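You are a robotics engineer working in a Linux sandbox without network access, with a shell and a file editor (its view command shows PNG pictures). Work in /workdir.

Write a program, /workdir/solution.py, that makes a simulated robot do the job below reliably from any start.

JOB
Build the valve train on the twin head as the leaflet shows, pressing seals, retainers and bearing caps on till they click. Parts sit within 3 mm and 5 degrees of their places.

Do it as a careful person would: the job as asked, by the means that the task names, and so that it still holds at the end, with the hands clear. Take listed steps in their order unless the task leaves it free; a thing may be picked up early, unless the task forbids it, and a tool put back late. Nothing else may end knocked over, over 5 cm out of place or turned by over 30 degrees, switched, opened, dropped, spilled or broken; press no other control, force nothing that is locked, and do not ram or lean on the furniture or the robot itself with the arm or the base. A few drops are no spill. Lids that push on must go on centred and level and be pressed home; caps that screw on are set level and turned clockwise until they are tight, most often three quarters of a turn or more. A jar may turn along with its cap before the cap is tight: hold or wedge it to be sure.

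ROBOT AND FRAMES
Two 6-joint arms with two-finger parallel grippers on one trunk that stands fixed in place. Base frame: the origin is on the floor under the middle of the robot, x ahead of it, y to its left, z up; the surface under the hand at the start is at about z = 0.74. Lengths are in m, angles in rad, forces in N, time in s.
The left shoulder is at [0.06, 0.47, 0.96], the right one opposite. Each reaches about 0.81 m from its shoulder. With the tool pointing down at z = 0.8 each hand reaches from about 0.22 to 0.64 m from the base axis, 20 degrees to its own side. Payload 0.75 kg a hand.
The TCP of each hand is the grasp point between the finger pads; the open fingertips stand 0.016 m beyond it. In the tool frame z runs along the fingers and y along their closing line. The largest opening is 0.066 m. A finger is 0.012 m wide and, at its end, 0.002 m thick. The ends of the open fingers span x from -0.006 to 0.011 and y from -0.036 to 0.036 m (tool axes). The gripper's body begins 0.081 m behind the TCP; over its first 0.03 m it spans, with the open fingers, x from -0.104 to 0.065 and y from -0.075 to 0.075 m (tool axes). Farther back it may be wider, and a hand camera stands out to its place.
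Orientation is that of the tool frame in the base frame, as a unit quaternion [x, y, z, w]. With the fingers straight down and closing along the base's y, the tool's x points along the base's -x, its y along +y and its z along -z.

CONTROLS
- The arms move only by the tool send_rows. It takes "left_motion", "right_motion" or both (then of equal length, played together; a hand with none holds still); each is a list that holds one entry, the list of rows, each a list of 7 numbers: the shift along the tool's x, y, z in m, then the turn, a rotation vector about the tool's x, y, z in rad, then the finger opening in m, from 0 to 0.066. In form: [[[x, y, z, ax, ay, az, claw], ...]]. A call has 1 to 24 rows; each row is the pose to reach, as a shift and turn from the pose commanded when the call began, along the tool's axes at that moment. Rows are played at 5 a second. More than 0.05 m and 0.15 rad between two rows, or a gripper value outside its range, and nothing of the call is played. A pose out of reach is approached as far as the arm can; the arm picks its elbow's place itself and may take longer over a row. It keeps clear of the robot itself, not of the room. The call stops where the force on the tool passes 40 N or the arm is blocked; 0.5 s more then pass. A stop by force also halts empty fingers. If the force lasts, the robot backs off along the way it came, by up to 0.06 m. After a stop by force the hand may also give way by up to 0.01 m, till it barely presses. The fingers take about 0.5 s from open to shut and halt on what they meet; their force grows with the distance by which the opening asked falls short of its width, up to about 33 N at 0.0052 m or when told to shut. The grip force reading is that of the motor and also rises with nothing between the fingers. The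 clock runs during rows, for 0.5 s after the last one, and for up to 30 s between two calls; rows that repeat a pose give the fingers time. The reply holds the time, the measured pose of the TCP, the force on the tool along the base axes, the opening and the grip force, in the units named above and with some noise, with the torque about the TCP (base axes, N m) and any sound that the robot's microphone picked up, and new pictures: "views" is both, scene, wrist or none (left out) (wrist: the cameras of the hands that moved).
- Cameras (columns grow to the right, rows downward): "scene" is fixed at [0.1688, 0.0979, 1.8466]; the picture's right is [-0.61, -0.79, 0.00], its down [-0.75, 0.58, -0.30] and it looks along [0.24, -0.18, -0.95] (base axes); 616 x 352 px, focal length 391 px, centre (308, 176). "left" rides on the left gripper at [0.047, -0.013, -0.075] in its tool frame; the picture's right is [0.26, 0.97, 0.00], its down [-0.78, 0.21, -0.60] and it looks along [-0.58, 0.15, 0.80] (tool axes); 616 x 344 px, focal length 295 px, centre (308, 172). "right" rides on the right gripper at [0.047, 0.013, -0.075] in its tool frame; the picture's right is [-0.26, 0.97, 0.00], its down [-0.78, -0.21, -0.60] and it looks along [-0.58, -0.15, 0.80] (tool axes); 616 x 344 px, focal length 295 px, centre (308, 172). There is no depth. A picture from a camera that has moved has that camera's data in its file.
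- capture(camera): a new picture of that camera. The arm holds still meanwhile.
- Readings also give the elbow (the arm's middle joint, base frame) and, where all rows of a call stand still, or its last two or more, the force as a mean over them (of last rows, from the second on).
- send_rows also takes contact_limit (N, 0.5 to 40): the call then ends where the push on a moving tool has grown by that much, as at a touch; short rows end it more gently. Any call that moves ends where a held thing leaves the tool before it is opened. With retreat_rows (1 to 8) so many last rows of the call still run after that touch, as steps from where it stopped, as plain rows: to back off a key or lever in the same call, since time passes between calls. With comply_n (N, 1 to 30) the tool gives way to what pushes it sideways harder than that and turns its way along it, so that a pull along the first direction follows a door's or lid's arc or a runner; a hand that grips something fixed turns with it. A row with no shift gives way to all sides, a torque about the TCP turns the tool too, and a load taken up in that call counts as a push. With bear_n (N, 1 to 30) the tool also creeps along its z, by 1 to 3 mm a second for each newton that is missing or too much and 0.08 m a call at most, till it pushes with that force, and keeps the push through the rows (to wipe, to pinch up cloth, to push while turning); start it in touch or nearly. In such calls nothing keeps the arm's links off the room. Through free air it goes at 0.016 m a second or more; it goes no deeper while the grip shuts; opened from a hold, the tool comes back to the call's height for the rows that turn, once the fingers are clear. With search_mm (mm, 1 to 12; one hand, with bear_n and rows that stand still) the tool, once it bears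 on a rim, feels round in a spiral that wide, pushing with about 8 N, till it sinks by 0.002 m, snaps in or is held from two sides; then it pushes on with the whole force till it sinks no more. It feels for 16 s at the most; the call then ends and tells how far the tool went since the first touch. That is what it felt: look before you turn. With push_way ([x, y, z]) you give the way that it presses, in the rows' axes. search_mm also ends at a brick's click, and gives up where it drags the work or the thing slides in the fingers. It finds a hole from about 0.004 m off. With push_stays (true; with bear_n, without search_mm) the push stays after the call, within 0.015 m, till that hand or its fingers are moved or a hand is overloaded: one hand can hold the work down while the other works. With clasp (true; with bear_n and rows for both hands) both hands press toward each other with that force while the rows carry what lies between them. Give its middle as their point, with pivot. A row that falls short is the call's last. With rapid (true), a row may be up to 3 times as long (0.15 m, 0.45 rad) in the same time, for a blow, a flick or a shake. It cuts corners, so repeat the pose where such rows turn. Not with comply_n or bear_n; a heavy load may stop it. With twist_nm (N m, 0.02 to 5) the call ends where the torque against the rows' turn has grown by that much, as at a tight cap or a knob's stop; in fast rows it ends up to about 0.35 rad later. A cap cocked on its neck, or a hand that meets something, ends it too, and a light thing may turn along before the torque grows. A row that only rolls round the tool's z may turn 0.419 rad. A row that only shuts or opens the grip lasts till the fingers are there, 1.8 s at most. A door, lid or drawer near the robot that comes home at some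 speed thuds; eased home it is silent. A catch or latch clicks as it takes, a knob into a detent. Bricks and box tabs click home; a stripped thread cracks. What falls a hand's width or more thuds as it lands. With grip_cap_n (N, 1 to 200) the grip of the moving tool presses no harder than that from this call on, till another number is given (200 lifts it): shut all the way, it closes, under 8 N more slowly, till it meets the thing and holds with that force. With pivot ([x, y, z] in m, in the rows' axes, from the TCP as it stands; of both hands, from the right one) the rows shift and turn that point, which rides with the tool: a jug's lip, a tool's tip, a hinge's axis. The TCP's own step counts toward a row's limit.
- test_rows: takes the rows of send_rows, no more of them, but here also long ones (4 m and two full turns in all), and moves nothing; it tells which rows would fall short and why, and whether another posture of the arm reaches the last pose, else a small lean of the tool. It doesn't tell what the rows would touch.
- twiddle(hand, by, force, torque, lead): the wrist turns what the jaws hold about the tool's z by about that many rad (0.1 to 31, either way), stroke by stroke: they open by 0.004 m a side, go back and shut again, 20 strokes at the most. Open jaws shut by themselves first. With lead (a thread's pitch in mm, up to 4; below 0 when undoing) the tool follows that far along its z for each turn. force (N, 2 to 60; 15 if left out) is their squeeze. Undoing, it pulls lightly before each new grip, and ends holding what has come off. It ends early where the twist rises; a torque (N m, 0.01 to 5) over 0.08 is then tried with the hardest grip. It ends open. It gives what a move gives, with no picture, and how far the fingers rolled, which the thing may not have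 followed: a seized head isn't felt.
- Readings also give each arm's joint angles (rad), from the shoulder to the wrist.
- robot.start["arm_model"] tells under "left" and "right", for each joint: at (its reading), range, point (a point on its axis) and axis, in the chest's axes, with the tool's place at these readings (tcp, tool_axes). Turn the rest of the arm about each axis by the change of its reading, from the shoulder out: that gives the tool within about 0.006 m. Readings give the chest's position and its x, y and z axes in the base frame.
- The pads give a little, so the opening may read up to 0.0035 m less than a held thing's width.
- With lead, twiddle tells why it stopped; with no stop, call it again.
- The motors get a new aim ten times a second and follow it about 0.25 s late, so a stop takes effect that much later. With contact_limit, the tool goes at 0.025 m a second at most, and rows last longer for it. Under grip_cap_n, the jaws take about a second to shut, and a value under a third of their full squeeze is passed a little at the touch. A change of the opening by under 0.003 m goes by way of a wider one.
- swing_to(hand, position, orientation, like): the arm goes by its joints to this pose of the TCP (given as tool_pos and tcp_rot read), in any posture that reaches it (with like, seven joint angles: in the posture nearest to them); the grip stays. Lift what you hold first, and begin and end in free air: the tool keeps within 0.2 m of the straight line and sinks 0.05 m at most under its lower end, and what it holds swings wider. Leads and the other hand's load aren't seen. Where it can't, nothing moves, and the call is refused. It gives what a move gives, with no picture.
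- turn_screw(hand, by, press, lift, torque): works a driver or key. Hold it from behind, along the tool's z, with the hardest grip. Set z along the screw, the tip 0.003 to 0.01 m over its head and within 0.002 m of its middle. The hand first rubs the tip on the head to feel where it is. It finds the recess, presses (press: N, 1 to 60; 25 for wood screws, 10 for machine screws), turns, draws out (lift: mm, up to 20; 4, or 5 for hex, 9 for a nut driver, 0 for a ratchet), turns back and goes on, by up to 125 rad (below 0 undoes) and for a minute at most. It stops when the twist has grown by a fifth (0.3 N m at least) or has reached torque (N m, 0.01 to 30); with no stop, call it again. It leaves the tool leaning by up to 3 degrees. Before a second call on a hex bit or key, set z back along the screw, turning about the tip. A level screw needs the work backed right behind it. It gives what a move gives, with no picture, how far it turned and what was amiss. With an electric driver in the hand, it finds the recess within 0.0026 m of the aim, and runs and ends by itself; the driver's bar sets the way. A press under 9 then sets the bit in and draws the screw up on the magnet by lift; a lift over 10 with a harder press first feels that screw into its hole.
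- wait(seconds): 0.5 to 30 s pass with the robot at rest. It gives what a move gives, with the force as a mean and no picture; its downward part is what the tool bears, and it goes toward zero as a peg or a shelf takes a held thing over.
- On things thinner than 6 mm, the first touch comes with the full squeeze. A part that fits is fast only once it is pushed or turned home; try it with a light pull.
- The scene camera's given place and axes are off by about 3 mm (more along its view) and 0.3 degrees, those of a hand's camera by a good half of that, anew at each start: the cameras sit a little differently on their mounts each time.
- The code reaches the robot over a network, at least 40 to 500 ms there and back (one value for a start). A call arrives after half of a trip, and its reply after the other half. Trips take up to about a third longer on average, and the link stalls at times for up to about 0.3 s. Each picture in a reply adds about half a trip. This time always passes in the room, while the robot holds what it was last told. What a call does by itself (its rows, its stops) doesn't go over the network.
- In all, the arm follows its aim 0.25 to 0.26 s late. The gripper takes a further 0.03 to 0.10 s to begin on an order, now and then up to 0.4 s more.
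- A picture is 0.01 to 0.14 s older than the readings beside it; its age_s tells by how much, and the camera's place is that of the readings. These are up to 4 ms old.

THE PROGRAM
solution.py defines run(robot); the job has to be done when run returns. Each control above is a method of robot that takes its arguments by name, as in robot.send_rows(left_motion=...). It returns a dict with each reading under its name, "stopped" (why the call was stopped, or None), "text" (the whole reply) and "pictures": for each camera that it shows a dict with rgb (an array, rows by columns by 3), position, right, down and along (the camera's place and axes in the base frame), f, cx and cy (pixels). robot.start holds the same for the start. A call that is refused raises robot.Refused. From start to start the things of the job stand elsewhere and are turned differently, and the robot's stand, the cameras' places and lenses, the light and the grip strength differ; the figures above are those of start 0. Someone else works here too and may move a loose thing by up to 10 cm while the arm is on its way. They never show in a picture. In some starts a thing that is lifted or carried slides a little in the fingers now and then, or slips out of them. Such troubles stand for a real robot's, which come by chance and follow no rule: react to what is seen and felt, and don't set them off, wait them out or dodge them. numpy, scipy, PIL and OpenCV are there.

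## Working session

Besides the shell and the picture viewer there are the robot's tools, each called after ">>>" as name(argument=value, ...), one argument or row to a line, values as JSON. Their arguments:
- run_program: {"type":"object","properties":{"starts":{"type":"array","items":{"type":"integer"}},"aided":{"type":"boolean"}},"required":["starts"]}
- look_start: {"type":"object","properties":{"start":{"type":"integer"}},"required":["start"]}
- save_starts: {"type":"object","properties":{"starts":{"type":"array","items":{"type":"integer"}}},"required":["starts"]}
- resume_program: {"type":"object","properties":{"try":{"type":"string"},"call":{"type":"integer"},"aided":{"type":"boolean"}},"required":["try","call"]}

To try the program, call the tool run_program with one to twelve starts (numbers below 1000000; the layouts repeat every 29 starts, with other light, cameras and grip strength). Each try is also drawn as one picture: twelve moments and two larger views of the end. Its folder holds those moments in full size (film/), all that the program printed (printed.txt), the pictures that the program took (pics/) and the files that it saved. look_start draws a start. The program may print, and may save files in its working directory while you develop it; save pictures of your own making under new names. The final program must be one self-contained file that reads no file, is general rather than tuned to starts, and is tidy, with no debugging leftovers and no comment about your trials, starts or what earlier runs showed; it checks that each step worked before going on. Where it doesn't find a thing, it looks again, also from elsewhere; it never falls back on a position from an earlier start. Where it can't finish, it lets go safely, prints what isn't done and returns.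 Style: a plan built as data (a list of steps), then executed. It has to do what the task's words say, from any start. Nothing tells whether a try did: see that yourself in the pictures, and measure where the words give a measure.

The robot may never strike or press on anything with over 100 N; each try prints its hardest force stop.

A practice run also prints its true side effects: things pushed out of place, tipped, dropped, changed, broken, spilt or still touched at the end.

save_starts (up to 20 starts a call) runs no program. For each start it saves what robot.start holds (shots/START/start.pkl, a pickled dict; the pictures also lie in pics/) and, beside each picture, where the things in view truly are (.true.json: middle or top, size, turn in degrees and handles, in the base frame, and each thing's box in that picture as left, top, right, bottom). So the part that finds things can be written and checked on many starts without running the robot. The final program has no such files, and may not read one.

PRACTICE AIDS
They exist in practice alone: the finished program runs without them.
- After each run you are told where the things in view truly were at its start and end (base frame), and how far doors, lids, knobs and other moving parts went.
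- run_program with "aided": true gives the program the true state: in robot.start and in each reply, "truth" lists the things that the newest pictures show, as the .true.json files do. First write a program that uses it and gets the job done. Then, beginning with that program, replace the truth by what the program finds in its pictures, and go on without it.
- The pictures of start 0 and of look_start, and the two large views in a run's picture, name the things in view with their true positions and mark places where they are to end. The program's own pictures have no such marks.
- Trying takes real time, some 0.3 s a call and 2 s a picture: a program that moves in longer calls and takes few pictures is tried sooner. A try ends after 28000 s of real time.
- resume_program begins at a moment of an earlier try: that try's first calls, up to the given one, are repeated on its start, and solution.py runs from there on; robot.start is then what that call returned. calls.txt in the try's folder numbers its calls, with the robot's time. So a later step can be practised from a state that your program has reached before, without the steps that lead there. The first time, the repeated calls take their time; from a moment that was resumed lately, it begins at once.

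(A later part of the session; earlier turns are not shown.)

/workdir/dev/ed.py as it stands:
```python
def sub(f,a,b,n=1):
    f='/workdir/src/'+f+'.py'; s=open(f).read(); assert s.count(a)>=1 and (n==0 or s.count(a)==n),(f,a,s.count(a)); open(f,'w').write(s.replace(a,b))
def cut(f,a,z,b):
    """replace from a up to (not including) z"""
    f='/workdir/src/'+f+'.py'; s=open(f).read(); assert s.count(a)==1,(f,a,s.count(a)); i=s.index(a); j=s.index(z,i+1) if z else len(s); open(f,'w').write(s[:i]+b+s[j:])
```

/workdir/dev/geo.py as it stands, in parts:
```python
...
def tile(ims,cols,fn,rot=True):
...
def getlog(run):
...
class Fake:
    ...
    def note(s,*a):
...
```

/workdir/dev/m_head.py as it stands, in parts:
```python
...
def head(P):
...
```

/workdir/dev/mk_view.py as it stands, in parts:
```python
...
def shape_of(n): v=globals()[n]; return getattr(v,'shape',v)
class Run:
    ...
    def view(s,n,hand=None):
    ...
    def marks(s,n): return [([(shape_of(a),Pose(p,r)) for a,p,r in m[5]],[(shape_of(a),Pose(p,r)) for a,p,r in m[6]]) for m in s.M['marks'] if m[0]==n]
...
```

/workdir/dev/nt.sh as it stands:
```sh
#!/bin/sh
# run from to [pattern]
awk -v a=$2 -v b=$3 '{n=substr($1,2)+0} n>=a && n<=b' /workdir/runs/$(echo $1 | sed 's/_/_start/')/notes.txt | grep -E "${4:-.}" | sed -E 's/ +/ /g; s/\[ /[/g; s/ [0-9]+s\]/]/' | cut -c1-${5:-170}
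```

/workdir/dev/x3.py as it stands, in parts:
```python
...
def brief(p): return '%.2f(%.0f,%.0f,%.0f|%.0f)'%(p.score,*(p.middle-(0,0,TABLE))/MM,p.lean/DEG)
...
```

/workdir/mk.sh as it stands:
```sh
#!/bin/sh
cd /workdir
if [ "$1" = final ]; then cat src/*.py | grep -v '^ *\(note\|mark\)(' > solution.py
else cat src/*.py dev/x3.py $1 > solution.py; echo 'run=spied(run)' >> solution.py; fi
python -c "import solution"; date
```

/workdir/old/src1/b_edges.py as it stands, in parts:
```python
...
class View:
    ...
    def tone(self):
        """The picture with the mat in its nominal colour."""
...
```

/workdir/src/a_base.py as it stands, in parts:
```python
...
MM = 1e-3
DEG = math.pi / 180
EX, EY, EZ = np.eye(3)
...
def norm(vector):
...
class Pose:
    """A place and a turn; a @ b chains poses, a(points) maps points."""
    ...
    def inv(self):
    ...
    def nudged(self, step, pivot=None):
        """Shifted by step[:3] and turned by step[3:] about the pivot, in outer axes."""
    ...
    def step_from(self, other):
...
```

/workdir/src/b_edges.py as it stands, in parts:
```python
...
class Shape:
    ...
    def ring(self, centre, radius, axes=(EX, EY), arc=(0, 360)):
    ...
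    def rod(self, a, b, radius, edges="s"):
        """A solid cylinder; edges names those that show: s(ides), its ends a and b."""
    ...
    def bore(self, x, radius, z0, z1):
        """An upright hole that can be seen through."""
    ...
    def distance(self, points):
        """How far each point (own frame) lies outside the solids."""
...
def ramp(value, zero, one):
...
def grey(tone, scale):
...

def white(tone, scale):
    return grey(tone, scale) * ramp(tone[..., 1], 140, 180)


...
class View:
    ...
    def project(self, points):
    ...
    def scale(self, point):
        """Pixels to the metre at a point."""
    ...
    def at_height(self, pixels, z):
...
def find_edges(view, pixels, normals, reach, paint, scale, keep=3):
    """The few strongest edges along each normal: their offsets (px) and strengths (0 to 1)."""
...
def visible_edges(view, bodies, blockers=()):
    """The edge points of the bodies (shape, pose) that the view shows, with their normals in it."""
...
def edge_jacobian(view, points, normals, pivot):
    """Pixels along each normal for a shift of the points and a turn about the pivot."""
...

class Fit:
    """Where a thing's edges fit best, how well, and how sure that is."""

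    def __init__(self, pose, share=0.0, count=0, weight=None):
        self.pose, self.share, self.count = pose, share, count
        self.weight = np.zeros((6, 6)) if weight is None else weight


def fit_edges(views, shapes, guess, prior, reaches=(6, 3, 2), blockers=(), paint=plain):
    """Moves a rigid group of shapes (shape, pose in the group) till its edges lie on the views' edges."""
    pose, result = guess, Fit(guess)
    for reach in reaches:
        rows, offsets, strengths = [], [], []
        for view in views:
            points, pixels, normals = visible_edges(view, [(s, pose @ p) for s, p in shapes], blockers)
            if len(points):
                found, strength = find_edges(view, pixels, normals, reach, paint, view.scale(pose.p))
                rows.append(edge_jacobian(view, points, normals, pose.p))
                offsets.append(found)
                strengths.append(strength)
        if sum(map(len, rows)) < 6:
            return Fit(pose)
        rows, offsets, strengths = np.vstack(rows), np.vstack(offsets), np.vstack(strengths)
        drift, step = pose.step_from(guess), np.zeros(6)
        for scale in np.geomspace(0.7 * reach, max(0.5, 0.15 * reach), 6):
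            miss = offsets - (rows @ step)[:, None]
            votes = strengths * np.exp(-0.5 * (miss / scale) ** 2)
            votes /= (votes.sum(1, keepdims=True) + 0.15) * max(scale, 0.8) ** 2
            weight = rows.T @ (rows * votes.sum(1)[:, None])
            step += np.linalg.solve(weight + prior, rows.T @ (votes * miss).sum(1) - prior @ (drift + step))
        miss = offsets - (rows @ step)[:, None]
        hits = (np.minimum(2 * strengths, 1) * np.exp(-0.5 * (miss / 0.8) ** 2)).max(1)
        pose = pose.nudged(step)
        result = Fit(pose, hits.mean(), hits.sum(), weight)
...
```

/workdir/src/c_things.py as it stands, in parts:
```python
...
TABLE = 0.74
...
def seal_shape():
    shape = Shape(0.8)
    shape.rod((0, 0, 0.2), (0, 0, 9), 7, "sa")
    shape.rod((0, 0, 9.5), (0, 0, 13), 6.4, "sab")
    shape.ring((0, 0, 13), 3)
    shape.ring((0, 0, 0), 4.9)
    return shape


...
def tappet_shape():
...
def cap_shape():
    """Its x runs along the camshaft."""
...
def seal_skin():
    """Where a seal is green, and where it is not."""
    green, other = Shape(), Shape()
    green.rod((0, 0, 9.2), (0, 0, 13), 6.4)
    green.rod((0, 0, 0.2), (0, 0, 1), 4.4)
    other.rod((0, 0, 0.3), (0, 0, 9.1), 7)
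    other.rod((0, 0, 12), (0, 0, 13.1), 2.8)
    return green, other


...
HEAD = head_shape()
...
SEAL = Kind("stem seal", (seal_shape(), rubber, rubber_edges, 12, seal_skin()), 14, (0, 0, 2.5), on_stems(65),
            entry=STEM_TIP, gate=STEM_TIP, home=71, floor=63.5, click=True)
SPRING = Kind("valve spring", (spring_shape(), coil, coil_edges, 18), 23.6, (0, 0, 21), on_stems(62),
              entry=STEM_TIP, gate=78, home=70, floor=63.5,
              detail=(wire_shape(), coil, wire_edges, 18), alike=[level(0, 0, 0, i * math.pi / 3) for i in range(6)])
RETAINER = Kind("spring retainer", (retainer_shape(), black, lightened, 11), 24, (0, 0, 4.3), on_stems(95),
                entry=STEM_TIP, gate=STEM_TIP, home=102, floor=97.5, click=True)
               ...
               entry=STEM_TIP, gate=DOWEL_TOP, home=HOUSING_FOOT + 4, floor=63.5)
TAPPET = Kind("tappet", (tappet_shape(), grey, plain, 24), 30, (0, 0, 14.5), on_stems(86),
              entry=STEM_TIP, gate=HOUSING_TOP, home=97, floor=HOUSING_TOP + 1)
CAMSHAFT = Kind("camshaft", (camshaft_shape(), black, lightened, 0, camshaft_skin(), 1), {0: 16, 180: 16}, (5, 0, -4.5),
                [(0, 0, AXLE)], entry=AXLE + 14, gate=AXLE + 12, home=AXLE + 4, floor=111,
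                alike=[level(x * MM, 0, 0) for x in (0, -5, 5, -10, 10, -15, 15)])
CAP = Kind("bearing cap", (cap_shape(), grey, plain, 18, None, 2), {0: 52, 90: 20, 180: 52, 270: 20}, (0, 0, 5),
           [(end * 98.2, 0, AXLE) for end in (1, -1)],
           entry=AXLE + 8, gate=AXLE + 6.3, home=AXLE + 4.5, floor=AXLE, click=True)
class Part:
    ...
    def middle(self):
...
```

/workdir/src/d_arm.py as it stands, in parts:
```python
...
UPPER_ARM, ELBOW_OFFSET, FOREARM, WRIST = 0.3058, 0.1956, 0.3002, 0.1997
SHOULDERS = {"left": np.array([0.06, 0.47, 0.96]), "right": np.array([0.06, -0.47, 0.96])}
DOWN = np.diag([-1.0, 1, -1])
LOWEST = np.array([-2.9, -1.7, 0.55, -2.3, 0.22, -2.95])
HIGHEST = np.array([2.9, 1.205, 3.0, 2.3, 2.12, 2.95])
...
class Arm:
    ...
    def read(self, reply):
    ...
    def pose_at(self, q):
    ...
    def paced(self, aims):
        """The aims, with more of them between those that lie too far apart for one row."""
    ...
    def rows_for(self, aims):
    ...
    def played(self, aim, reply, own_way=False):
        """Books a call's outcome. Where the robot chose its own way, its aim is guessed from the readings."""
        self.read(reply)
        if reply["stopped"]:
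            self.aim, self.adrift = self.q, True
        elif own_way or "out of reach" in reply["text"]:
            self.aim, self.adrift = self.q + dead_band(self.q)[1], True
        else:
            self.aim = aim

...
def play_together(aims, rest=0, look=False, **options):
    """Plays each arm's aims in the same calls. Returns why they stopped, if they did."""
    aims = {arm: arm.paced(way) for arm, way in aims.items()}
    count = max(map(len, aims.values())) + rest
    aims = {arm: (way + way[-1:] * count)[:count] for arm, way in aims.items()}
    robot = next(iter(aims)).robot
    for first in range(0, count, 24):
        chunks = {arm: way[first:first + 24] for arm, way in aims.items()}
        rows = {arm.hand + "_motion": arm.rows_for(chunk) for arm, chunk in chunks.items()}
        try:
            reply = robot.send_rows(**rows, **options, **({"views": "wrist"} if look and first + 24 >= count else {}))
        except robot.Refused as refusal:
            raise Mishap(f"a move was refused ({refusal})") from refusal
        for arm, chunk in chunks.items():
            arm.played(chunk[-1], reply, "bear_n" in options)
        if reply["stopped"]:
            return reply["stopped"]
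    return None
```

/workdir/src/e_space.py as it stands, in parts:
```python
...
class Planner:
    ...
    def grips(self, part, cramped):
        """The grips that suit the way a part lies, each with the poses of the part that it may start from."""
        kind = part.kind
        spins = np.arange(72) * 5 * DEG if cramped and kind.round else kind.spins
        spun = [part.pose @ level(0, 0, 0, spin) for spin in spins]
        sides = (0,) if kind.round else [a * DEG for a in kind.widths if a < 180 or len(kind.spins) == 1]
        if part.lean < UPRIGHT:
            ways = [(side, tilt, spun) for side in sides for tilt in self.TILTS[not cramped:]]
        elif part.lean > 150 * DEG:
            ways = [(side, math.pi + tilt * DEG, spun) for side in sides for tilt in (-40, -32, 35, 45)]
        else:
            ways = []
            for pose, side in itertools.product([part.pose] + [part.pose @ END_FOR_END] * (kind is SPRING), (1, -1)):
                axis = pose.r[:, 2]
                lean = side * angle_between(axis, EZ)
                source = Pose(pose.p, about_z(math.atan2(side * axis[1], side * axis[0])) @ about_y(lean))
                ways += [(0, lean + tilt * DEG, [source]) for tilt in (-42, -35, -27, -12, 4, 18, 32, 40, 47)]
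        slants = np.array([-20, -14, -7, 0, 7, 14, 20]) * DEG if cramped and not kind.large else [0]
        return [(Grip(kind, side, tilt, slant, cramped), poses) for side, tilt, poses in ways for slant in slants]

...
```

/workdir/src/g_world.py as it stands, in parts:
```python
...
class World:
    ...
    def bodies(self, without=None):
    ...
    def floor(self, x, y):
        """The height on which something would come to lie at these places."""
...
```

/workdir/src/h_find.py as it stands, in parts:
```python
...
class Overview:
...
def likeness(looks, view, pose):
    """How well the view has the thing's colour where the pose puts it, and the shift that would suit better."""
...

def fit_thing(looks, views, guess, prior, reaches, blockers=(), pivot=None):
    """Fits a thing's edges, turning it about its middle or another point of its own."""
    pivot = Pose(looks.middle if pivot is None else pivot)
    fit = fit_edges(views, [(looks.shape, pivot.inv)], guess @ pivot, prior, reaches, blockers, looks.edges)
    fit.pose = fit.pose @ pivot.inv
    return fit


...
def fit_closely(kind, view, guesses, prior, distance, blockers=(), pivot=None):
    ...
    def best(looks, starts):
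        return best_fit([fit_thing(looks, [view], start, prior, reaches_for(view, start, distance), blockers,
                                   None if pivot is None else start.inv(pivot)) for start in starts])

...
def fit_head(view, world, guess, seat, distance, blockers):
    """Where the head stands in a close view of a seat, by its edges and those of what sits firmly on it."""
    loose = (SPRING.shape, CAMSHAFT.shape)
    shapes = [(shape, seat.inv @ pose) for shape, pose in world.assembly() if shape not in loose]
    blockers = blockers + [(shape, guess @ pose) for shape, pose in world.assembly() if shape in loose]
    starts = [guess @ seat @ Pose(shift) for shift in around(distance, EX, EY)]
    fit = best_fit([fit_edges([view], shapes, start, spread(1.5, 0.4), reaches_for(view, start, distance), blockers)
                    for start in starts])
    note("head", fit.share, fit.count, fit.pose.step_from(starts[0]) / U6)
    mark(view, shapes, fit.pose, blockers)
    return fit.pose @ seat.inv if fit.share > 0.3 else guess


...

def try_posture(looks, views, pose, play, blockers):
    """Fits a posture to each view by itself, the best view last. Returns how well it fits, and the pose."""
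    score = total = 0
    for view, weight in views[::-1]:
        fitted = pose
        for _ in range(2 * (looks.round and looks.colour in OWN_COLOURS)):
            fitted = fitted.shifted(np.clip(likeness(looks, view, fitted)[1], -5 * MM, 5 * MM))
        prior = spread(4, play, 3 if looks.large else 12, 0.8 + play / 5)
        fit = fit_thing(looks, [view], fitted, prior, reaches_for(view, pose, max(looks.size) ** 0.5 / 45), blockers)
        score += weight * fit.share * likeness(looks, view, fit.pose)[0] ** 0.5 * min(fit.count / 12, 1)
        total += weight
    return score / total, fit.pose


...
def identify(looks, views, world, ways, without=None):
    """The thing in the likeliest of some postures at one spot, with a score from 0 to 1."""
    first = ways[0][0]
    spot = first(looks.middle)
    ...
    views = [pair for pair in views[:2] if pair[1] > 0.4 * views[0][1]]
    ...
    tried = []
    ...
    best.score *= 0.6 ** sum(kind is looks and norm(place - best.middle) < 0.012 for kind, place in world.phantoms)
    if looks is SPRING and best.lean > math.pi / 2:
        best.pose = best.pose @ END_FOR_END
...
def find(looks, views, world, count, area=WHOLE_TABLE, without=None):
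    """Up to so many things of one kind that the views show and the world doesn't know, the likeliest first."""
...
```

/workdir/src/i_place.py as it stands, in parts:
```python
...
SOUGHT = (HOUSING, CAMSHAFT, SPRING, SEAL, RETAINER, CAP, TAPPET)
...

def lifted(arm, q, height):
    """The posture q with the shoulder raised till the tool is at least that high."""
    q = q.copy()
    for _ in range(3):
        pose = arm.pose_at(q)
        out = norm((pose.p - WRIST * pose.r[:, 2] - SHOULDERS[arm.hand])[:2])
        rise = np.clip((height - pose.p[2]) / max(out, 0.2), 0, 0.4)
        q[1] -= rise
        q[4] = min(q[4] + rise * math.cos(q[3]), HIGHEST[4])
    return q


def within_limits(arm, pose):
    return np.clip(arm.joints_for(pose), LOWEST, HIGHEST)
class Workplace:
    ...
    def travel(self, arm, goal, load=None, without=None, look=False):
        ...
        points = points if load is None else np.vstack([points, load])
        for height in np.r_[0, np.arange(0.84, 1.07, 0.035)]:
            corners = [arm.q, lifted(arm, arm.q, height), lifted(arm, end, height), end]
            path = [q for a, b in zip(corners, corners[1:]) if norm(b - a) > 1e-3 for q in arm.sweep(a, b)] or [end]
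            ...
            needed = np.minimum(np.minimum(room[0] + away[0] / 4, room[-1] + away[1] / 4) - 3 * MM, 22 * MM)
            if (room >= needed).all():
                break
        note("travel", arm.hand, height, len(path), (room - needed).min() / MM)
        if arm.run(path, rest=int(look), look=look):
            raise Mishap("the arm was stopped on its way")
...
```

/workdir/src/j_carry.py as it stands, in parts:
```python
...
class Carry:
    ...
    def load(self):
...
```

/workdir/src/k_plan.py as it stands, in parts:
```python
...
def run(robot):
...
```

```bash
cd /workdir && export OMP_NUM_THREADS=1; dev/nt.sh 016_17 228 256 . 330; python - <<'E'
exec(open('/workdir/dev/geo.py').read())
L=getlog('016_start17')
for i in range(228,242):
    n,k,r=L[i]; print(i,n,len(k.get('left_motion',[[]])[0]),np.array(r['left_tool_pos']),np.array(r['left_joint angles']))
E
```

```text
[228] head 0.79 152.61 [-0.7 -0.8 0. 0.1 0.6 -0.2]
[228] confirm 0.54 67.34 0.96 [[-1.1 2.4 3. ] [-0.8 1.8 3. ]]
[228] == valve spring left cost 1.48 tilt 13.0 0.72(225,365,18|0) to [21. 0. 62.]
[228] travel left 0.88 15 11.36
[229] spot 0.72(225,365,18|0) -> 0.55(221,363,16|2)
[229] change [-3.2 -1.2 -1.4 2.1 -0.5 0. ]
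[230] mouth 0.44 92.08 0.92 [0.8 -0.9 -0.2 0.2 -1.6 -0. ]
[232] at [0.5 -0.5 1. ] [1.1 -0.9 2.8]
[233] shut 22.3 [1.1 -0.3 1.1]
[234] travel left 1.05 28 -9.17
[235] ! None left hand out of reach, approached as far as the arm can: row 6 (row 6: the arm would meet the robot's body; short by 0.004 m and 0.0 rad) / the left upper arm leant on something, up to 5 N
[235] REFUSED send_rows row 1 steps farther than a row can; nothing moved
[236] ! None the left upper arm leant on something, up to 4 N
[237] travel left 1.05 15 -4.52
[238] ! None left hand out of reach, approached as far as the arm can: row 1 (row 1: the arm would meet the robot's body; short by 0.013 m and 0.07 rad) / the left upper arm leant on something, up to 4 N
[238] hold 0.37 70.04 [-0.5 0.9 0.6 -2.5 1.3 0.6]
[239] ! None left hand out of reach, approached as far as the arm can: row 1 (row 1: the arm would meet the robot's body; short by 0.009 m and 0.0 rad) / the left upper arm leant on something, up to 5 N
[240] ! None left hand out of reach, approached as far as the arm can: row 11 (row 11: the arm would meet the robot's body; short by 0.005 m and 0.0 rad) / the left upper arm leant on something, up to 16 N
[241] ! None left hand out of reach, approached as far as the arm can: row 1 (row 1: the arm would meet the robot's body; short by 0.05 m and 0.07 rad) / the left upper arm leant on something, up to 12 N
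[241] REFUSED send_rows row 1 steps farther than a row can; nothing moved
[242] ! None the left upper arm leant on something, up to 13 N
[243] ! None the left upper arm leant on something, up to 4 N
[243] travel left 1.05 19 -3.44
[244] ! None left hand out of reach, approached as far as the arm can: row 2 (row 2: the arm would meet the robot's body; short by 0.02 m and 0.105 rad)
[244] hold 0.44 80.74 [0. -0. -1.1 1.4 -2.4 -0.3]
[245] ! None left hand out of reach, approached as far as the arm can: row 2 (row 2: the arm would meet the robot's body; short by 0.016 m and 0.017 rad) / the left upper arm leant on something, up to 13 N
[246] ! None left hand out of reach, approached as far as the arm can: row 3 (row 3: the arm would meet the robot's body; short by 0.005 m and 0.0 rad) / the left upper arm leant on something, up to 5 N
[246] REFUSED send_rows row 1 steps farther than a row can; nothing moved
[249] MISHAP a move was refused (row 1 steps farther than a row can; nothing moved)
[250] travel left 0.0 17 38.0
[251] ! None left hand out of reach, approached as far as the arm can: row 1 (row 1: the arm would meet the robot's body; short by 0.006 m and 0.122 rad)
[251] spot 0.55(101,410,17|0) -> 0.00(101,410,17|0)
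[252] travel left 0.0 37 38.0
[253] ! None left hand out of reach, approached as far as the arm can: row 1 (row 1: the arm would meet the robot's body; short by 0.003 m and 0.105 rad)
[253] REFUSED send_rows row 1 steps farther than a row can; nothing moved
[253] MISHAP a move was refused (row 1 steps farther than a row can; nothing moved)
[254] travel left 0.0 23 38.0
228 send_rows 1 [ 0.43 -0.06  0.89] [ 0.95  0.95  0.    0.65  0.07  1.19 -0.1 ]
229 send_rows 16 [0.24 0.37 0.84] [ 0.3  -0.07  0.    2.52  0.27  0.84 -2.48]
230 send_rows 3 [0.23 0.36 0.79] [ 0.41  0.07  0.    2.59  0.29  0.62 -2.42]
231 send_rows 2 [0.23 0.36 0.78] [ 0.42  0.12  0.    2.61  0.32  0.52 -2.44]
232 send_rows 3 [0.22 0.36 0.78] [ 0.43  0.13  0.    2.62  0.33  0.51 -2.44]
233 send_rows 2 [0.22 0.36 0.78] [ 0.43  0.13  0.    2.62  0.33  0.51 -2.44]
234 send_rows 5 [0.22 0.36 0.84] [ 0.43 -0.14  0.    2.57  0.23  0.82 -2.33]
235 send_rows 24 [0.07 0.42 0.99] [ 0.39 -1.14  0.    2.56  0.23  1.8  -2.37]
236 send_rows 1 [0.07 0.42 1.  ] [ 0.39 -1.14  0.    2.53  0.23  1.84 -2.36]
237 swing_to 0 [0.07 0.42 1.  ] [ 0.38 -1.14  0.    2.53  0.23  1.84 -2.37]
238 send_rows 16 [0.07 0.42 1.  ] [ 0.36 -1.22  0.    2.53  0.23  1.86 -2.39]
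239 send_rows 12 [0.07 0.42 0.99] [ 0.36 -1.2   0.    2.56  0.23  1.81 -2.39]
240 send_rows 24 [0.09 0.41 0.98] [ 0.41 -1.12  0.    2.61  0.24  1.67 -2.37]
241 send_rows 24 [0.09 0.41 0.98] [ 0.41 -1.12  0.    2.61  0.24  1.67 -2.37]
```

```bash
cd /workdir && export OMP_NUM_THREADS=1; dev/nt.sh 016_21 60 116 '==|MISH|AST|REFUS|stock stem|spot|mouth|hold|set' | head -30; python dev/mk_view.py 4 3 130x110 016_21:117,118,119,120,121,122,125,127
```

```text
[73] == stem seal left cost 6.11 tilt 51.39 0.36(384,382,7|93) to [59.5 22.5 74. ]
[75] spot 0.36(384,382,7|93) -> 0.50(386,383,7|92)
[76] mouth 0.54 59.47 0.7 [0.4 -0.6 0.6 -6.3 0.7 1.9]
[85] hold 0.73 67.38 [0.9 -0. -2.6 -0.6 -10.7 0.7]
[87] set [0.7 -0.6 0.3] [-12.1 2.9 7.1]
[90] == stem seal left cost 0.77 tilt 13.0 0.50(595,225,6|0) to [21. 0. 65.]
[91] spot 0.50(595,225,6|0) -> 0.71(595,226,7|0)
[92] mouth 0.8 110.13 0.86 [-0.3 0.2 0.4 0.3 0.1 0. ]
[97] hold 0.73 76.7 [-2.5 0.2 1.8 0. 0.5 -0. ]
[98] hold 0.72 73.78 [0. 0. 0. -0.1 0. 0. ]
[115] == stem seal left cost 5.57 tilt -44.23 0.22(377,98,7|91) to [25. 7.5 74. ]
[116] spot 0.22(377,98,7|91) -> 0.44(380,107,9|90)
[116] == stem seal left cost 20.82 tilt 94.3 0.44(380,107,9|90) to [49.8 40.5 74.7]
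```

View /workdir/v/a.png

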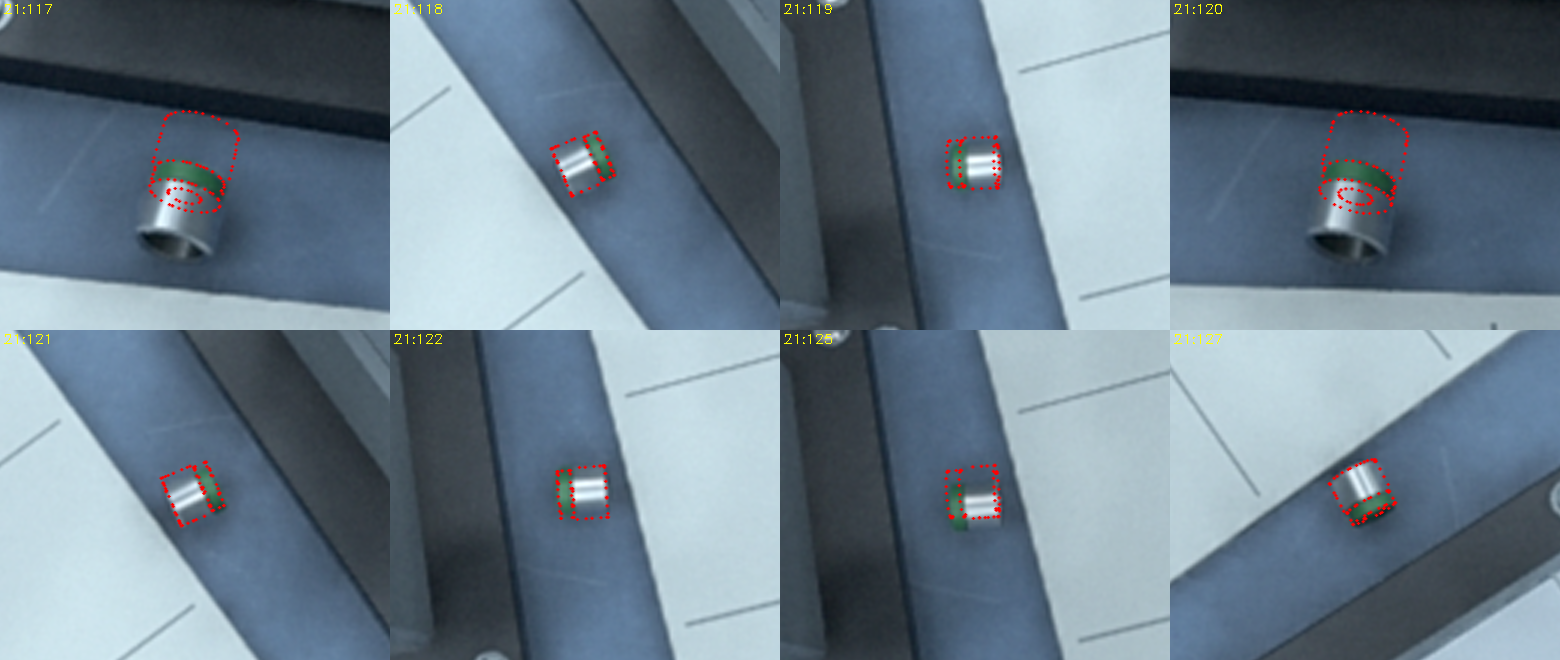

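```bash
cd /workdir && export OMP_NUM_THREADS=1; awk '/== bearing cap/{p=1} p' runs/016_start9/notes.txt | grep -E '==|MISH|AST|REFUS|spot|mouth|hold|set|shut| at |  !' | sed -E 's/ +/ /g; s/\[ /[/g; s/ [0-9]+s\]/]/' | cut -c1-190 | head -52; dev/nt.sh 016_9 0 999 'force on' 250
```

```text
[517] == bearing cap right cost 0.74 tilt 4.0 0.38(592,-192,9|1) to [98.2 0. 123.7]
[518] spot 0.38(592,-192,9|1) -> 0.68(592,-191,9|1)
[519] mouth 0.77 174.23 0.72 [0.4 -0.1 -0.7 0.1 -0.3 0.3]
[524] at [-0.5 -1.2 -2.1] [-13.6 -7.1 2.5]
[525] shut 51.3 [-0.8 -1. -2.1]
[527] hold 0.63 123.04 [-0.2 -0.1 0.8 0.8 0.5 0.3]
[528] hold 0.62 121.44 [0.1 0. -0.2 -0.4 0.1 -0.2]
[536] ! None heard: snap
[539] == bearing cap right cost 2.71 tilt 26.0 0.39(727,-328,10|1) to [-98.2 0. 123.7]
[540] spot 0.39(727,-328,10|1) -> 0.50(727,-329,9|1)
[541] mouth 0.75 174.38 0.51 [2. -0.2 -1.2 -0.6 -0.8 -0.9]
[543] at [-0.3 -0.3 1.7] [-14.2 -4.1 3.5]
[544] shut 51.3 [-0.5 -0.3 1.8]
[546] ! stopped in row 7 (right hand): the held thing left the tool; the commanded pose is now the measured one heard: thud / stopped in row 7 (right hand): the held thing left the tool; the
[549] ASTRAY it has slipped out of the fingers
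[551] spot 0.50(676,-261,9|0) -> 0.48(525,-217,23|99)
[552] spot 0.50(676,-261,9|0) -> 0.51(525,-209,23|99)
[552] == bearing cap right cost 23.31 tilt 87.02 0.51(525,-209,23|99) to [25.9 -18.6 75. ]
[553] spot 0.51(525,-209,23|99) -> 0.59(502,-222,21|0)
[553] == bearing cap right cost 6.47 tilt -25.0 0.59(502,-222,21|0) to [26.5 0. 74. ]
[554] spot 0.59(502,-222,21|0) -> 0.51(518,-212,21|180)
[556] spot 0.51(518,-212,21|180) -> 0.66(500,-159,72|91)
[569] == bearing cap right cost 6.67 tilt 48.13 0.53(422,-192,21|90) to [59.5 -18. 74. ]
[571] spot 0.53(422,-192,21|90) -> 0.50(421,-189,20|69)
[571] == bearing cap right cost 5.58 tilt 33.95 0.50(421,-189,20|69) to [59.5 -18. 74. ]
[572] spot 0.50(421,-189,20|69) -> 0.50(432,-225,21|2)
[572] == bearing cap right cost 6.63 tilt 32.0 0.50(432,-225,21|2) to [-98.2 0. 123.7]
[574] spot 0.50(432,-225,21|2) -> 0.47(421,-204,20|179)
[574] == bearing cap right cost 26.04 tilt 140.0 0.47(421,-204,20|179) to [58. -36.9 75.1]
[576] spot 0.47(421,-204,20|179) -> 0.54(431,-225,21|178)
[576] == bearing cap right cost 24.32 tilt 140.0 0.54(431,-225,21|178) to [58. -36.9 75.1]
[579] spot 0.54(431,-225,21|178) -> 0.63(423,-183,21|0)
[579] == bearing cap right cost 7.35 tilt 20.0 0.63(423,-183,21|0) to [35.5 0. 74. ]
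[581] spot 0.63(423,-183,21|0) -> 0.29(417,-200,22|1)
[581] ASTRAY it is not where it was seen
[582] spot 0.63(423,-183,21|0) -> 0.53(432,-223,21|180)
[584] spot 0.63(423,-183,21|0) -> 0.72(516,-124,22|90)
[586] spot 0.72(516,-124,22|90) -> 0.72(406,-120,10|90)
[586] == bearing cap right cost 5.59 tilt 48.0 0.72(406,-120,10|90) to [59.5 -18. 74. ]
[587] spot 0.72(406,-120,10|90) -> 0.29(414,-91,21|98)
[587] ASTRAY it is not where it was seen
[589] spot 0.72(406,-120,10|90) -> 0.43(416,-7,22|94)
[591] spot 0.72(406,-120,10|90) -> 0.56(479,23,21|179)
[591] == bearing cap left cost 24.81 tilt 140.0 0.56(479,23,21|179) to [52. 45.9 75.1]
[593] spot 0.56(479,23,21|179) -> 0.48(479,29,25|176)
[594] mouth 0.54 60.08 0.93 [-2.8 -2.9 -4.5 -3.3 -5.5 1.2]
[599] at [1.9 3.5 -2. ] [-10.1 11. 21.5]
[600] ! stopped in row 1 (left hand): the force on the tool passed its limit at 40 N (the readings are from after the stop); the commanded pose is now the measured one stopped in row 1 (left
[600] shut 59.9 [-2.2 0.2 -2. ]
[603] ASTRAY the fingers did not close on it
[606] spot 0.48(477,25,21|174) -> 0.55(522,10,21|180)
[621] spot 0.50(519,-127,21|180) -> 0.56(521,-127,21|177)
[600] ! stopped in row 1 (left hand): the force on the tool passed its limit at 40 N (the readings are from after the stop); the commanded pose is now the measured one stopped in row 1 (left hand): the force on the tool passed its limit at 40 N (the 
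```

```bash
cd /workdir && export OMP_NUM_THREADS=1; cat > dev/m_seal.py <<'E'
exec(open('/workdir/dev/mk_view.py').read())
A=Run('016_start21'); B=Run('016_start17'); ims=[]
for R,n in ((A,117),(A,76),(A,85),(A,92),(B,91),(B,92),(B,106),(B,105)):
    try: v=R.view(n); b=R.marks(n)[0][0]
    except Exception as e: print(n,e); continue
    c=v.project(b[0][1](SEAL.middle)); s=int(16*MM*v.scale(b[0][1].p)); x,y=np.rint(c).astype(int)
    im=cv2.getRectSubPix(v.rgb[...,::-1].copy(),(2*s,2*s),(float(c[0]),float(c[1]))); ims.append(cv2.resize((255*(im/255)**.7).astype(np.uint8),(380,380),interpolation=cv2.INTER_CUBIC))
tile(ims,4,'/workdir/v/a.png')
E
python dev/m_seal.py
```

```text
(no output)
```

View /workdir/v/a.png

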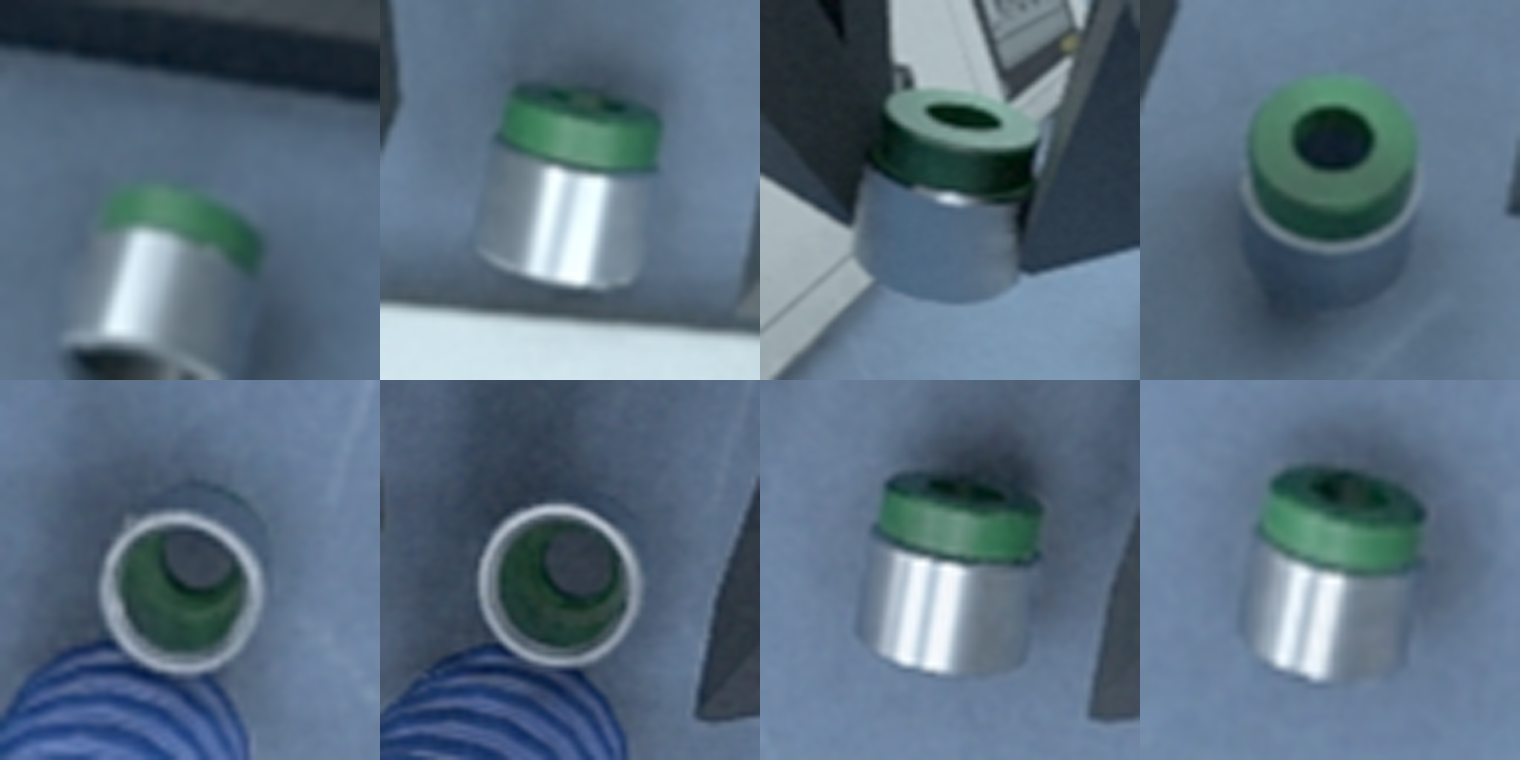

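```bash
cd /workdir && export OMP_NUM_THREADS=1; python - <<'E'
exec(open('/workdir/dev/ed.py').read())
sub('c_things','''    shape.ring((0, 0, 0), 4.9)
''','''    shape.ring((0, 0, 0), 5.7)
''')
sub('c_things','''    green.rod((0, 0, 0.2), (0, 0, 1), 4.4)
    other.rod((0, 0, 0.3), (0, 0, 9.1), 7)
''','''    green.rod((0, 0, 3), (0, 0, 9.2), 5.7)
    other.rod((0, 0, 0), (0, 0, 3), 7)
    other.rod((0, 0, 3), (0, 0, 9.1), 7)
''')
sub('c_things','''    other.rod((0, 0, 12), (0, 0, 13.1), 2.8)
''','''    green.bore(0, 2.8, 9, 13)
    other.bore(0, 5.7, 0, 3)
''')
sub('c_things','''    other.rod((0, 0, 0), (0, 0, 3), 7)
    other.rod((0, 0, 3), (0, 0, 9.1), 7)
''','''    other.rod((0, 0, 0), (0, 0, 9.1), 7)
''')
# arm: re-pace after each call
cut('d_arm','    aims = {arm: arm.paced(way) for arm, way in aims.items()}','        try:\n            reply = robot.send_rows','''    ahead = {arm: arm.paced(way) for arm, way in aims.items()}
    ahead = {arm: way + way[-1:] * rest for arm, way in ahead.items()}
    robot = next(iter(aims)).robot
    while any(ahead.values()):
        ahead = {arm: arm.paced(way) for arm, way in ahead.items()}
        count = min(max(map(len, ahead.values())), 24)
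        chunks = {arm: (way + way[-1:] * count)[:count] for arm, way in ahead.items()}
        ahead = {arm: way[count:] for arm, way in ahead.items()}
        rows = {arm.hand + "_motion": arm.rows_for(chunk) for arm, chunk in chunks.items()}
''')
sub('d_arm','if look and first + 24 >= count else {}','if look and not any(ahead.values()) else {}')
sub('d_arm','''        if reply["stopped"]:
            return reply["stopped"]
''','''        if reply["stopped"] or "robot's body" in reply["text"]:
            return reply["stopped"] or "the robot is in the way"
''')
sub('d_arm','LOWEST = np.array([-2.9, -1.7,','LOWEST = np.array([-2.9, -0.75,')
cut('i_place','def lifted(','def within_limits','''def lifted(arm, q, height):
    """The posture q with the tool raised to at least that height, and drawn in if the arm needs that."""
    pose, shoulder, raised = arm.pose_at(q), SHOULDERS[arm.hand], q.copy()
    if pose.p[2] < height:
        wrist = pose.p + (height - pose.p[2]) * EZ - WRIST * pose.r[:, 2] - shoulder
        wrist[:2] *= min(math.sqrt(max(0.59 ** 2 - wrist[2] ** 2, 0.1)) / norm(wrist[:2]), 1)
        raised[1:3] = within_limits(arm, Pose(shoulder + wrist + WRIST * pose.r[:, 2], pose.r))[1:3]
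        raised[4] = min(q[4] + (q - raised)[1:3].sum() * math.cos(q[3]), HIGHEST[4])
    return raised


''')
sub('i_place','''        for height in np.r_[0, np.arange(0.84, 1.07, 0.035)]:
''','''        ways = []
        for height in np.r_[0, np.arange(0.84, 1.07, 0.035)]:
''')
sub('i_place','''            if (room >= needed).all():
                break
        note("travel", arm.hand, height, len(path), (room - needed).min() / MM)
        if arm.run(path,''','''            ways.append((min((room - needed).min(), 0) - height / 100, path))
            if (room >= needed).all():
                break
        path = max(ways, key=lambda way: way[0])[1]
        note("travel", arm.hand, height, len(path), (room - needed).min() / MM)
        if arm.run(path,''')
E
cat > dev/t_ph.py <<'E'
exec(open('/workdir/dev/mk_view.py').read())
from multiprocessing import Pool
def world_at(R,n):
    W=World(); W.head=R.head; W.fixtures=[(shape_of(a),Pose(p,r)) for a,p,r in R.M['fixtures']]
    H=[m for m in R.M['marks'] if m[5][0][0]=='HEAD' and m[0]<=n+6]
    for a,p,r in (H[-1][5][1:]+H[-1][6][1:]) if H else []:
        k=globals()[a]; seat=min(k.seats,key=lambda s:norm((W.head@s).p-p))
        if (k,seat) not in W.seated: W.seated.append((k,seat))
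    return W
def features(k,v,pose,W):
    bl=[b for b in W.bodies() if b[0].distance(b[1].inv(pose(k.middle)[None]))[0]<.08]
    p,u,nr=visible_edges(v,[(k.shape,pose)],bl); allp=len(visible_edges(v,[(k.shape,pose)])[0])
    if len(p)<6: return None
    o,s=find_edges(v,u,nr,2,k.edges,v.scale(pose.p)); hits=(np.minimum(2*s,1)*np.exp(-.5*(o/.8)**2)).max(1)
    d=u-v.project(pose(k.middle)); sec=(np.arctan2(d[:,1],d[:,0])/np.pi*4).astype(int)%8 if 0 else np.floor(np.arctan2(d[:,1],d[:,0])/np.pi*4).astype(int)%8
    S=np.array([(hits[sec==i].sum()+.3)/((sec==i).sum()+1) for i in range(8)])
    hd=np.rint(np.arctan2(nr[:,1],nr[:,0])*4/np.pi).astype(int)%4
    Hh=np.array([(hits[hd==i].sum()+.3)/((hd==i).sum()+1) for i in range(4)])
    return [hits.mean(),len(p),len(p)/allp,likeness(k,v,pose)[0],np.exp(np.log(S).mean()),np.sort(S)[:3].mean(),Hh.min(),norm(v.pose.p-pose.p)]
NAMES={'seal':SEAL,'valve spring':SPRING,'retainer':RETAINER,'tappet':TAPPET,'cap':CAP}
def one(run):
    R=Run(run); out=[]; seen=set(); lastn=-99
    for m in R.M['marks']:
        n=m[0]
        if n in seen: continue
        try: v=R.view(n,m[1])
        except Exception: continue
        if v.reply[m[1]+'_finger_gap']<.064: continue
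        seen.add(n); W=world_at(R,n); c=v.at_height(v.centre,TABLE+.02); near=HEAD.distance(W.head.inv(c[None]))[0]<.06
        for name,k in NAMES.items():
            T=[t for t in v.reply.get('truth',[]) if t['name'].endswith(name) and 'centre' in t]
            own=m[5][0][0]!='HEAD' and globals()[m[5][0][0]] is k
            if not own and not(near and n-lastn>25): continue
            W.dropped={k}; seated=W.seated; 
            for p in find(k,[v],W,2,c[:2]+np.outer((-1,1),(1,1))*.1):
                f=features(k,v,p.pose,W)
                if f is None: continue
                t=min(T,key=lambda t:norm(p.middle-t['centre']),default=None); d=norm(p.middle-t['centre']) if t else 1
                onhead=HEAD.distance(W.head.inv(p.middle[None]))[0]<.045 and p.middle[2]>TABLE+.016 and float(W.floor(*p.middle[:2]))>TABLE+.008
                out.append((run,n,name,d,onhead,p.score,p.lean/DEG,f,p.middle))
        if near and n-lastn>25: lastn=n
    return out
if __name__=='__main__' and 't_ph' in sys.argv[0]:
    with Pool(2) as P: D=sum(P.map(one,['016_start9','016_start13','016_start17','016_start21']),[])
    pickle.dump(D,open('/workdir/v/ph.pkl','wb'))
E
./mk.sh; time timeout 570 python dev/t_ph.py; cat > dev/t_ph2.py <<'E'
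import pickle,numpy as np
np.set_printoptions(precision=2,suppress=True,linewidth=200)
D=pickle.load(open('/workdir/v/ph.pkl','rb'))
print('score share n vis like geo low3 hmin dist')
for name in ('seal','valve spring','retainer','tappet','cap'):
    for lab,sel,ps in (('real',lambda d:d[3]<.012 and d[8][2]<.78,(0,10,50)),('head',lambda d:d[3]>.02 and d[4],(50,90,100)),('mat ',lambda d:d[3]>.02 and not d[4],(50,90,100))):
        A=np.array([[d[5]]+d[7] for d in D if d[2]==name and sel(d)])
        if len(A): print(f'{name[-6:]:6} {lab} {len(A):3}',' | '.join(' '.join(f'{x:.2f}'.lstrip('0') if i!=2 else f'{x:.0f}' for x in np.percentile(A[:,i],ps)) for i in range(A.shape[1]-1)))
E
python dev/t_ph2.py
```

```text
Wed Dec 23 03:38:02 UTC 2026
score share n vis like geo low3 hmin dist
seal   real  46 .30 .32 .46 | .32 .39 .53 | 52 54 74 | .78 .80 1.00 | .47 .52 .73 | .21 .28 .53 | .06 .11 .37 | .02 .08 .42
seal   head   4 .18 .27 .30 | .46 .67 .69 | 53 87 88 | .48 .80 .81 | .28 .41 .43 | .30 .41 .41 | .22 .30 .30 | .19 .28 .30
seal   mat   10 .47 .63 .68 | .53 .71 .81 | 94 100 101 | 1.00 1.00 1.00 | .75 .78 .81 | .47 .66 .76 | .30 .57 .68 | .27 .53 .73
spring real  16 .52 .57 .76 | .51 .59 .78 | 71 78 98 | .73 .76 1.00 | .89 .90 .95 | .47 .52 .72 | .31 .34 .59 | .15 .41 .67
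spring head   2 .45 .67 .73 | .57 .72 .76 | 56 77 82 | .57 .71 .75 | .59 .87 .94 | .39 .53 .57 | .26 .36 .38 | .37 .44 .46
tainer real  10 .46 .59 .75 | .58 .77 .88 | 29 66 106 | .62 .79 1.00 | .62 .64 .76 | .46 .55 .84 | .33 .37 .77 | .39 .56 .82
tainer head  38 .22 .39 .56 | .34 .58 .78 | 52 68 88 | .83 1.00 1.00 | .45 .53 .59 | .24 .41 .78 | .13 .30 .66 | .07 .23 .32
tainer mat   18 .30 .75 .78 | .47 .87 .90 | 48 114 124 | 1.00 1.00 1.00 | .49 .75 .83 | .37 .83 .86 | .24 .75 .79 | .30 .80 .85
tappet real  11 .46 .58 .68 | .68 .71 .86 | 63 65 81 | .71 .71 .74 | .31 .41 1.00 | .52 .53 .81 | .34 .35 .71 | .49 .57 .70
tappet head  29 .44 .64 .81 | .47 .84 .99 | 62 88 117 | .95 1.00 1.00 | .91 .99 1.00 | .27 .59 .91 | .14 .35 .89 | .10 .65 .93
tappet mat   39 .42 .61 .75 | .46 .77 .88 | 63 87 124 | .99 1.00 1.00 | 1.00 1.00 1.00 | .33 .46 .82 | .16 .30 .76 | .18 .38 .78
cap    real   1 .62 .62 .62 | .74 .74 .74 | 102 102 102 | 1.00 1.00 1.00 | .70 .70 .70 | .70 .70 .70 | .57 .57 .57 | .68 .68 .68
cap    head  67 .43 .60 .80 | .52 .68 .78 | 78 139 217 | .69 .99 1.00 | .90 .97 1.00 | .31 .47 .57 | .15 .30 .36 | .05 .27 .55
cap    mat  106 .45 .57 .71 | .48 .70 1.00 | 94 182 232 | .95 1.00 1.00 | 1.00 1.00 1.00 | .34 .54 .85 | .19 .38 .75 | .07 .49 .76
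real	1m38.708s
user	3m0.170s
sys	0m0.973s
```

```bash
cd /workdir && export OMP_NUM_THREADS=1; python - <<'E'
exec(open('/workdir/dev/ed.py').read())
sub('b_edges','''def white(tone''','''def metal(tone, scale):
    return grey(tone, scale) * ramp(tone[..., 1], 75, 105)


def white(tone''')
sub('c_things','(tappet_shape(), grey,','(tappet_shape(), metal,')
sub('c_things','(cap_shape(), grey,','(cap_shape(), metal,')
cut('b_edges','class Fit:',None,'''class Fit:
    """Where a thing's edges fit best, and how sure that is. share: the part of them that was found, count: how many
    points that is, evenness: the geometric mean of the shares on all its sides."""

    def __init__(self, pose, hits=(), sides=(), weight=np.zeros((6, 6))):
        self.pose, self.weight = pose, weight
        self.count = float(np.sum(hits))
        self.share = self.count / max(len(hits), 1)
        shares = (np.bincount(sides, hits, 8) + 0.4 * self.share) / (np.bincount(sides, minlength=8) + 1)
        self.evenness = float(np.prod(shares) ** (1 / 8))


def fit_edges(view, shapes, guess, prior, reaches, blockers=(), paint=plain):
    """Moves a rigid group of shapes (shape, pose in the group) till its edges lie on the view's edges."""
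    pose = guess
    for reach in reaches:
        points, pixels, normals = visible_edges(view, [(shape, pose @ within) for shape, within in shapes], blockers)
        if len(points) < 6:
            return Fit(pose)
        offsets, strengths = find_edges(view, pixels, normals, reach, paint, view.scale(pose.p))
        rows = edge_jacobian(view, points, normals, pose.p)
        drift, step = pose.step_from(guess), np.zeros(6)
        for scale in np.geomspace(0.7 * reach, max(0.5, 0.15 * reach), 6):
            miss = offsets - (rows @ step)[:, None]
            votes = strengths * np.exp(-0.5 * (miss / scale) ** 2)
            votes /= (votes.sum(1, keepdims=True) + 0.15) * max(scale, 0.8) ** 2
            weight = rows.T @ (rows * votes.sum(1)[:, None])
            step += np.linalg.solve(weight + prior, rows.T @ (votes * miss).sum(1) - prior @ (drift + step))
        pose = pose.nudged(step)
    hits = (np.minimum(2 * strengths, 1) * np.exp(-0.5 * ((offsets - (rows @ step)[:, None]) / 0.8) ** 2)).max(1)
    sides = np.floor(np.arctan2(*(pixels - view.project(pose.p)).T) * 4 / math.pi).astype(int) % 8
    return Fit(pose, hits, sides, weight)
''')
sub('b_edges','hits=(), sides=(),','hits=(), sides=np.zeros(0, int),')
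for f in ('b_hand','f_head','h_find'): sub(f,'fit_edges([view],','fit_edges(view,',0)
sub('h_find','def fit_thing(looks, views,','def fit_thing(looks, view,')
sub('h_find','fit_edges(views, [(looks','fit_edges(view, [(looks')
sub('h_find','fit_thing(looks, [view],','fit_thing(looks, view,',0)
sub('h_find','''        score += weight * fit.share * likeness(looks, view, fit.pose)[0] ** 0.5 * min(fit.count / 12, 1)
''','''        score += weight * credit(looks, view, fit)
''')
sub('h_find','''def try_posture(''','''def credit(looks, view, fit):
    """How surely a fit shows the thing. Bare metal mirrors the mat and looks like much else: its whole outline must show."""
    colour = likeness(looks, view, fit.pose)[0]
    edges = fit.evenness if looks in (RETAINER, TAPPET, CAP) else fit.share * (1.25 if looks in (SEAL, CAMSHAFT) else 1)
    return edges * min(colour / 0.7 if looks.colour is metal else colour, 1) ** 0.5 * min(fit.count / 12, 1)


def try_posture(''')
sub('h_find','''    if looks is SPRING and best.lean''','''    if not looks.large and world.floor(*best.middle[:2]) > TABLE + 8 * MM:
        best.score *= 0.8
    if looks is SPRING and best.lean''')
E
cat > dev/t_seek.py <<'E'
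exec(open('/workdir/dev/t_ph.py').read().split("def features")[0])
def show(run,k,groups,reach=.155,drop=True):
    R=Run(run)
    for ns in groups:
        V=[R.view(n) for n in ns]; W=world_at(R,ns[0]); W.dropped={k} if drop else set()
        if k is CAP: W.seated=[(a,s) for a in SOUGHT for s in a.seats if not(a is CAP and s.p[0]<0)]
        c=V[0].at_height(V[0].centre,TABLE+.02); print(ns,c[:2],[brief(p) for p in find(k,V,W,3,c[:2]+np.outer((-1,1),(1,1))*reach)])
if 'seek' in sys.argv[0]:
  show('016_start9',CAP,[(518,),(540,),(551,),(551,552),(553,),(554,),(556,),(571,),(572,),(574,),(576,),(579,),(582,),(582,584),(582,584,586),(589,),(589,591),(593,),(606,)])
  show('016_start21',SEAL,[(116,),(117,),(118,),(119,),(120,),(123,),(124,),(128,)],.03,False)
  show('016_start17',SEAL,[(91,),(105,)],.03,False)
E
python dev/t_seek.py
```

```text
(518,) [ 0.63 -0.15] ['0.79(592,-191,9|1)', '0.43(761,-34,9|106)', '0.41(738,-136,8|86)']
(540,) [ 0.83 -0.34] ['0.57(727,-329,9|1)', '0.24(727,-224,11|85)']
(551,) [ 0.67 -0.27] ['0.33(789,-134,10|93)', '0.32(732,-184,9|91)', '0.24(736,-140,9|93)']
(551, 552) [ 0.67 -0.27] ['0.36(712,-358,10|1)', '0.33(789,-134,10|93)', '0.32(732,-172,10|92)']
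(553,) [ 0.57 -0.24] ['0.42(503,-184,72|91)', '0.27(502,-222,21|0)', '0.17(707,-248,10|85)']
(554,) [ 0.48 -0.27] ['0.18(493,-300,15|180)', '0.17(508,-318,16|90)']
(556,) [ 0.52 -0.21] ['0.28(477,-210,148|1)', '0.21(486,-313,16|93)', '0.21(511,-284,28|2)']
(571,) [ 0.38 -0.18] ['0.20(418,-187,21|95)', '0.16(431,-225,22|87)']
(572,) [ 0.38 -0.18] ['0.32(416,-187,21|99)', '0.21(430,-91,66|4)', '0.20(430,-129,67|0)']
(574,) [ 0.47 -0.06] ['0.25(471,-5,135|4)', '0.18(453,-33,114|92)', '0.18(437,-103,74|91)']
(576,) [ 0.38 -0.19] ['0.20(414,-210,21|80)', '0.18(431,-191,70|2)']
(579,) [ 0.42 -0.26] ['0.38(423,-183,21|0)', '0.15(487,-300,16|95)']
(582,) [ 0.42 -0.18] ['0.29(447,-199,151|1)', '0.27(433,-122,70|106)', '0.26(415,-185,23|83)']
(582, 584) [ 0.42 -0.18] ['0.39(484,-165,112|95)', '0.37(483,-194,147|0)', '0.27(433,-187,75|95)']
(582, 584, 586) [ 0.42 -0.18] ['0.27(504,-186,71|0)', '0.26(433,-187,74|95)', '0.24(505,-53,71|2)']
(589,) [ 0.4  -0.12] ['0.27(452,-85,113|83)', '0.23(453,-127,110|95)', '0.22(415,-184,22|88)']
(589, 591) [ 0.4  -0.12] ['0.23(453,-127,110|95)']
(593,) [0.46 0.06] ['0.25(425,84,15|179)', '0.23(475,84,15|179)', '0.21(519,11,21|94)']
(606,) [0.47 0.02] ['0.31(522,-114,21|0)', '0.30(505,-12,71|179)', '0.26(460,99,16|90)']
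(116,) [ 0.47 -0.22] []
(117,) [0.39 0.05] []
(118,) [0.38 0.11] ['0.55(378,109,7|92)']
(119,) [0.38 0.11] ['0.38(379,110,7|87)']
(120,) [0.38 0.06] []
(123,) [0.39 0.06] []
(124,) [0.38 0.11] ['0.43(375,109,7|91)']
(128,) [0.39 0.06] []
(91,) [0.51 0.19] []
(105,) [0.57 0.31] []
```

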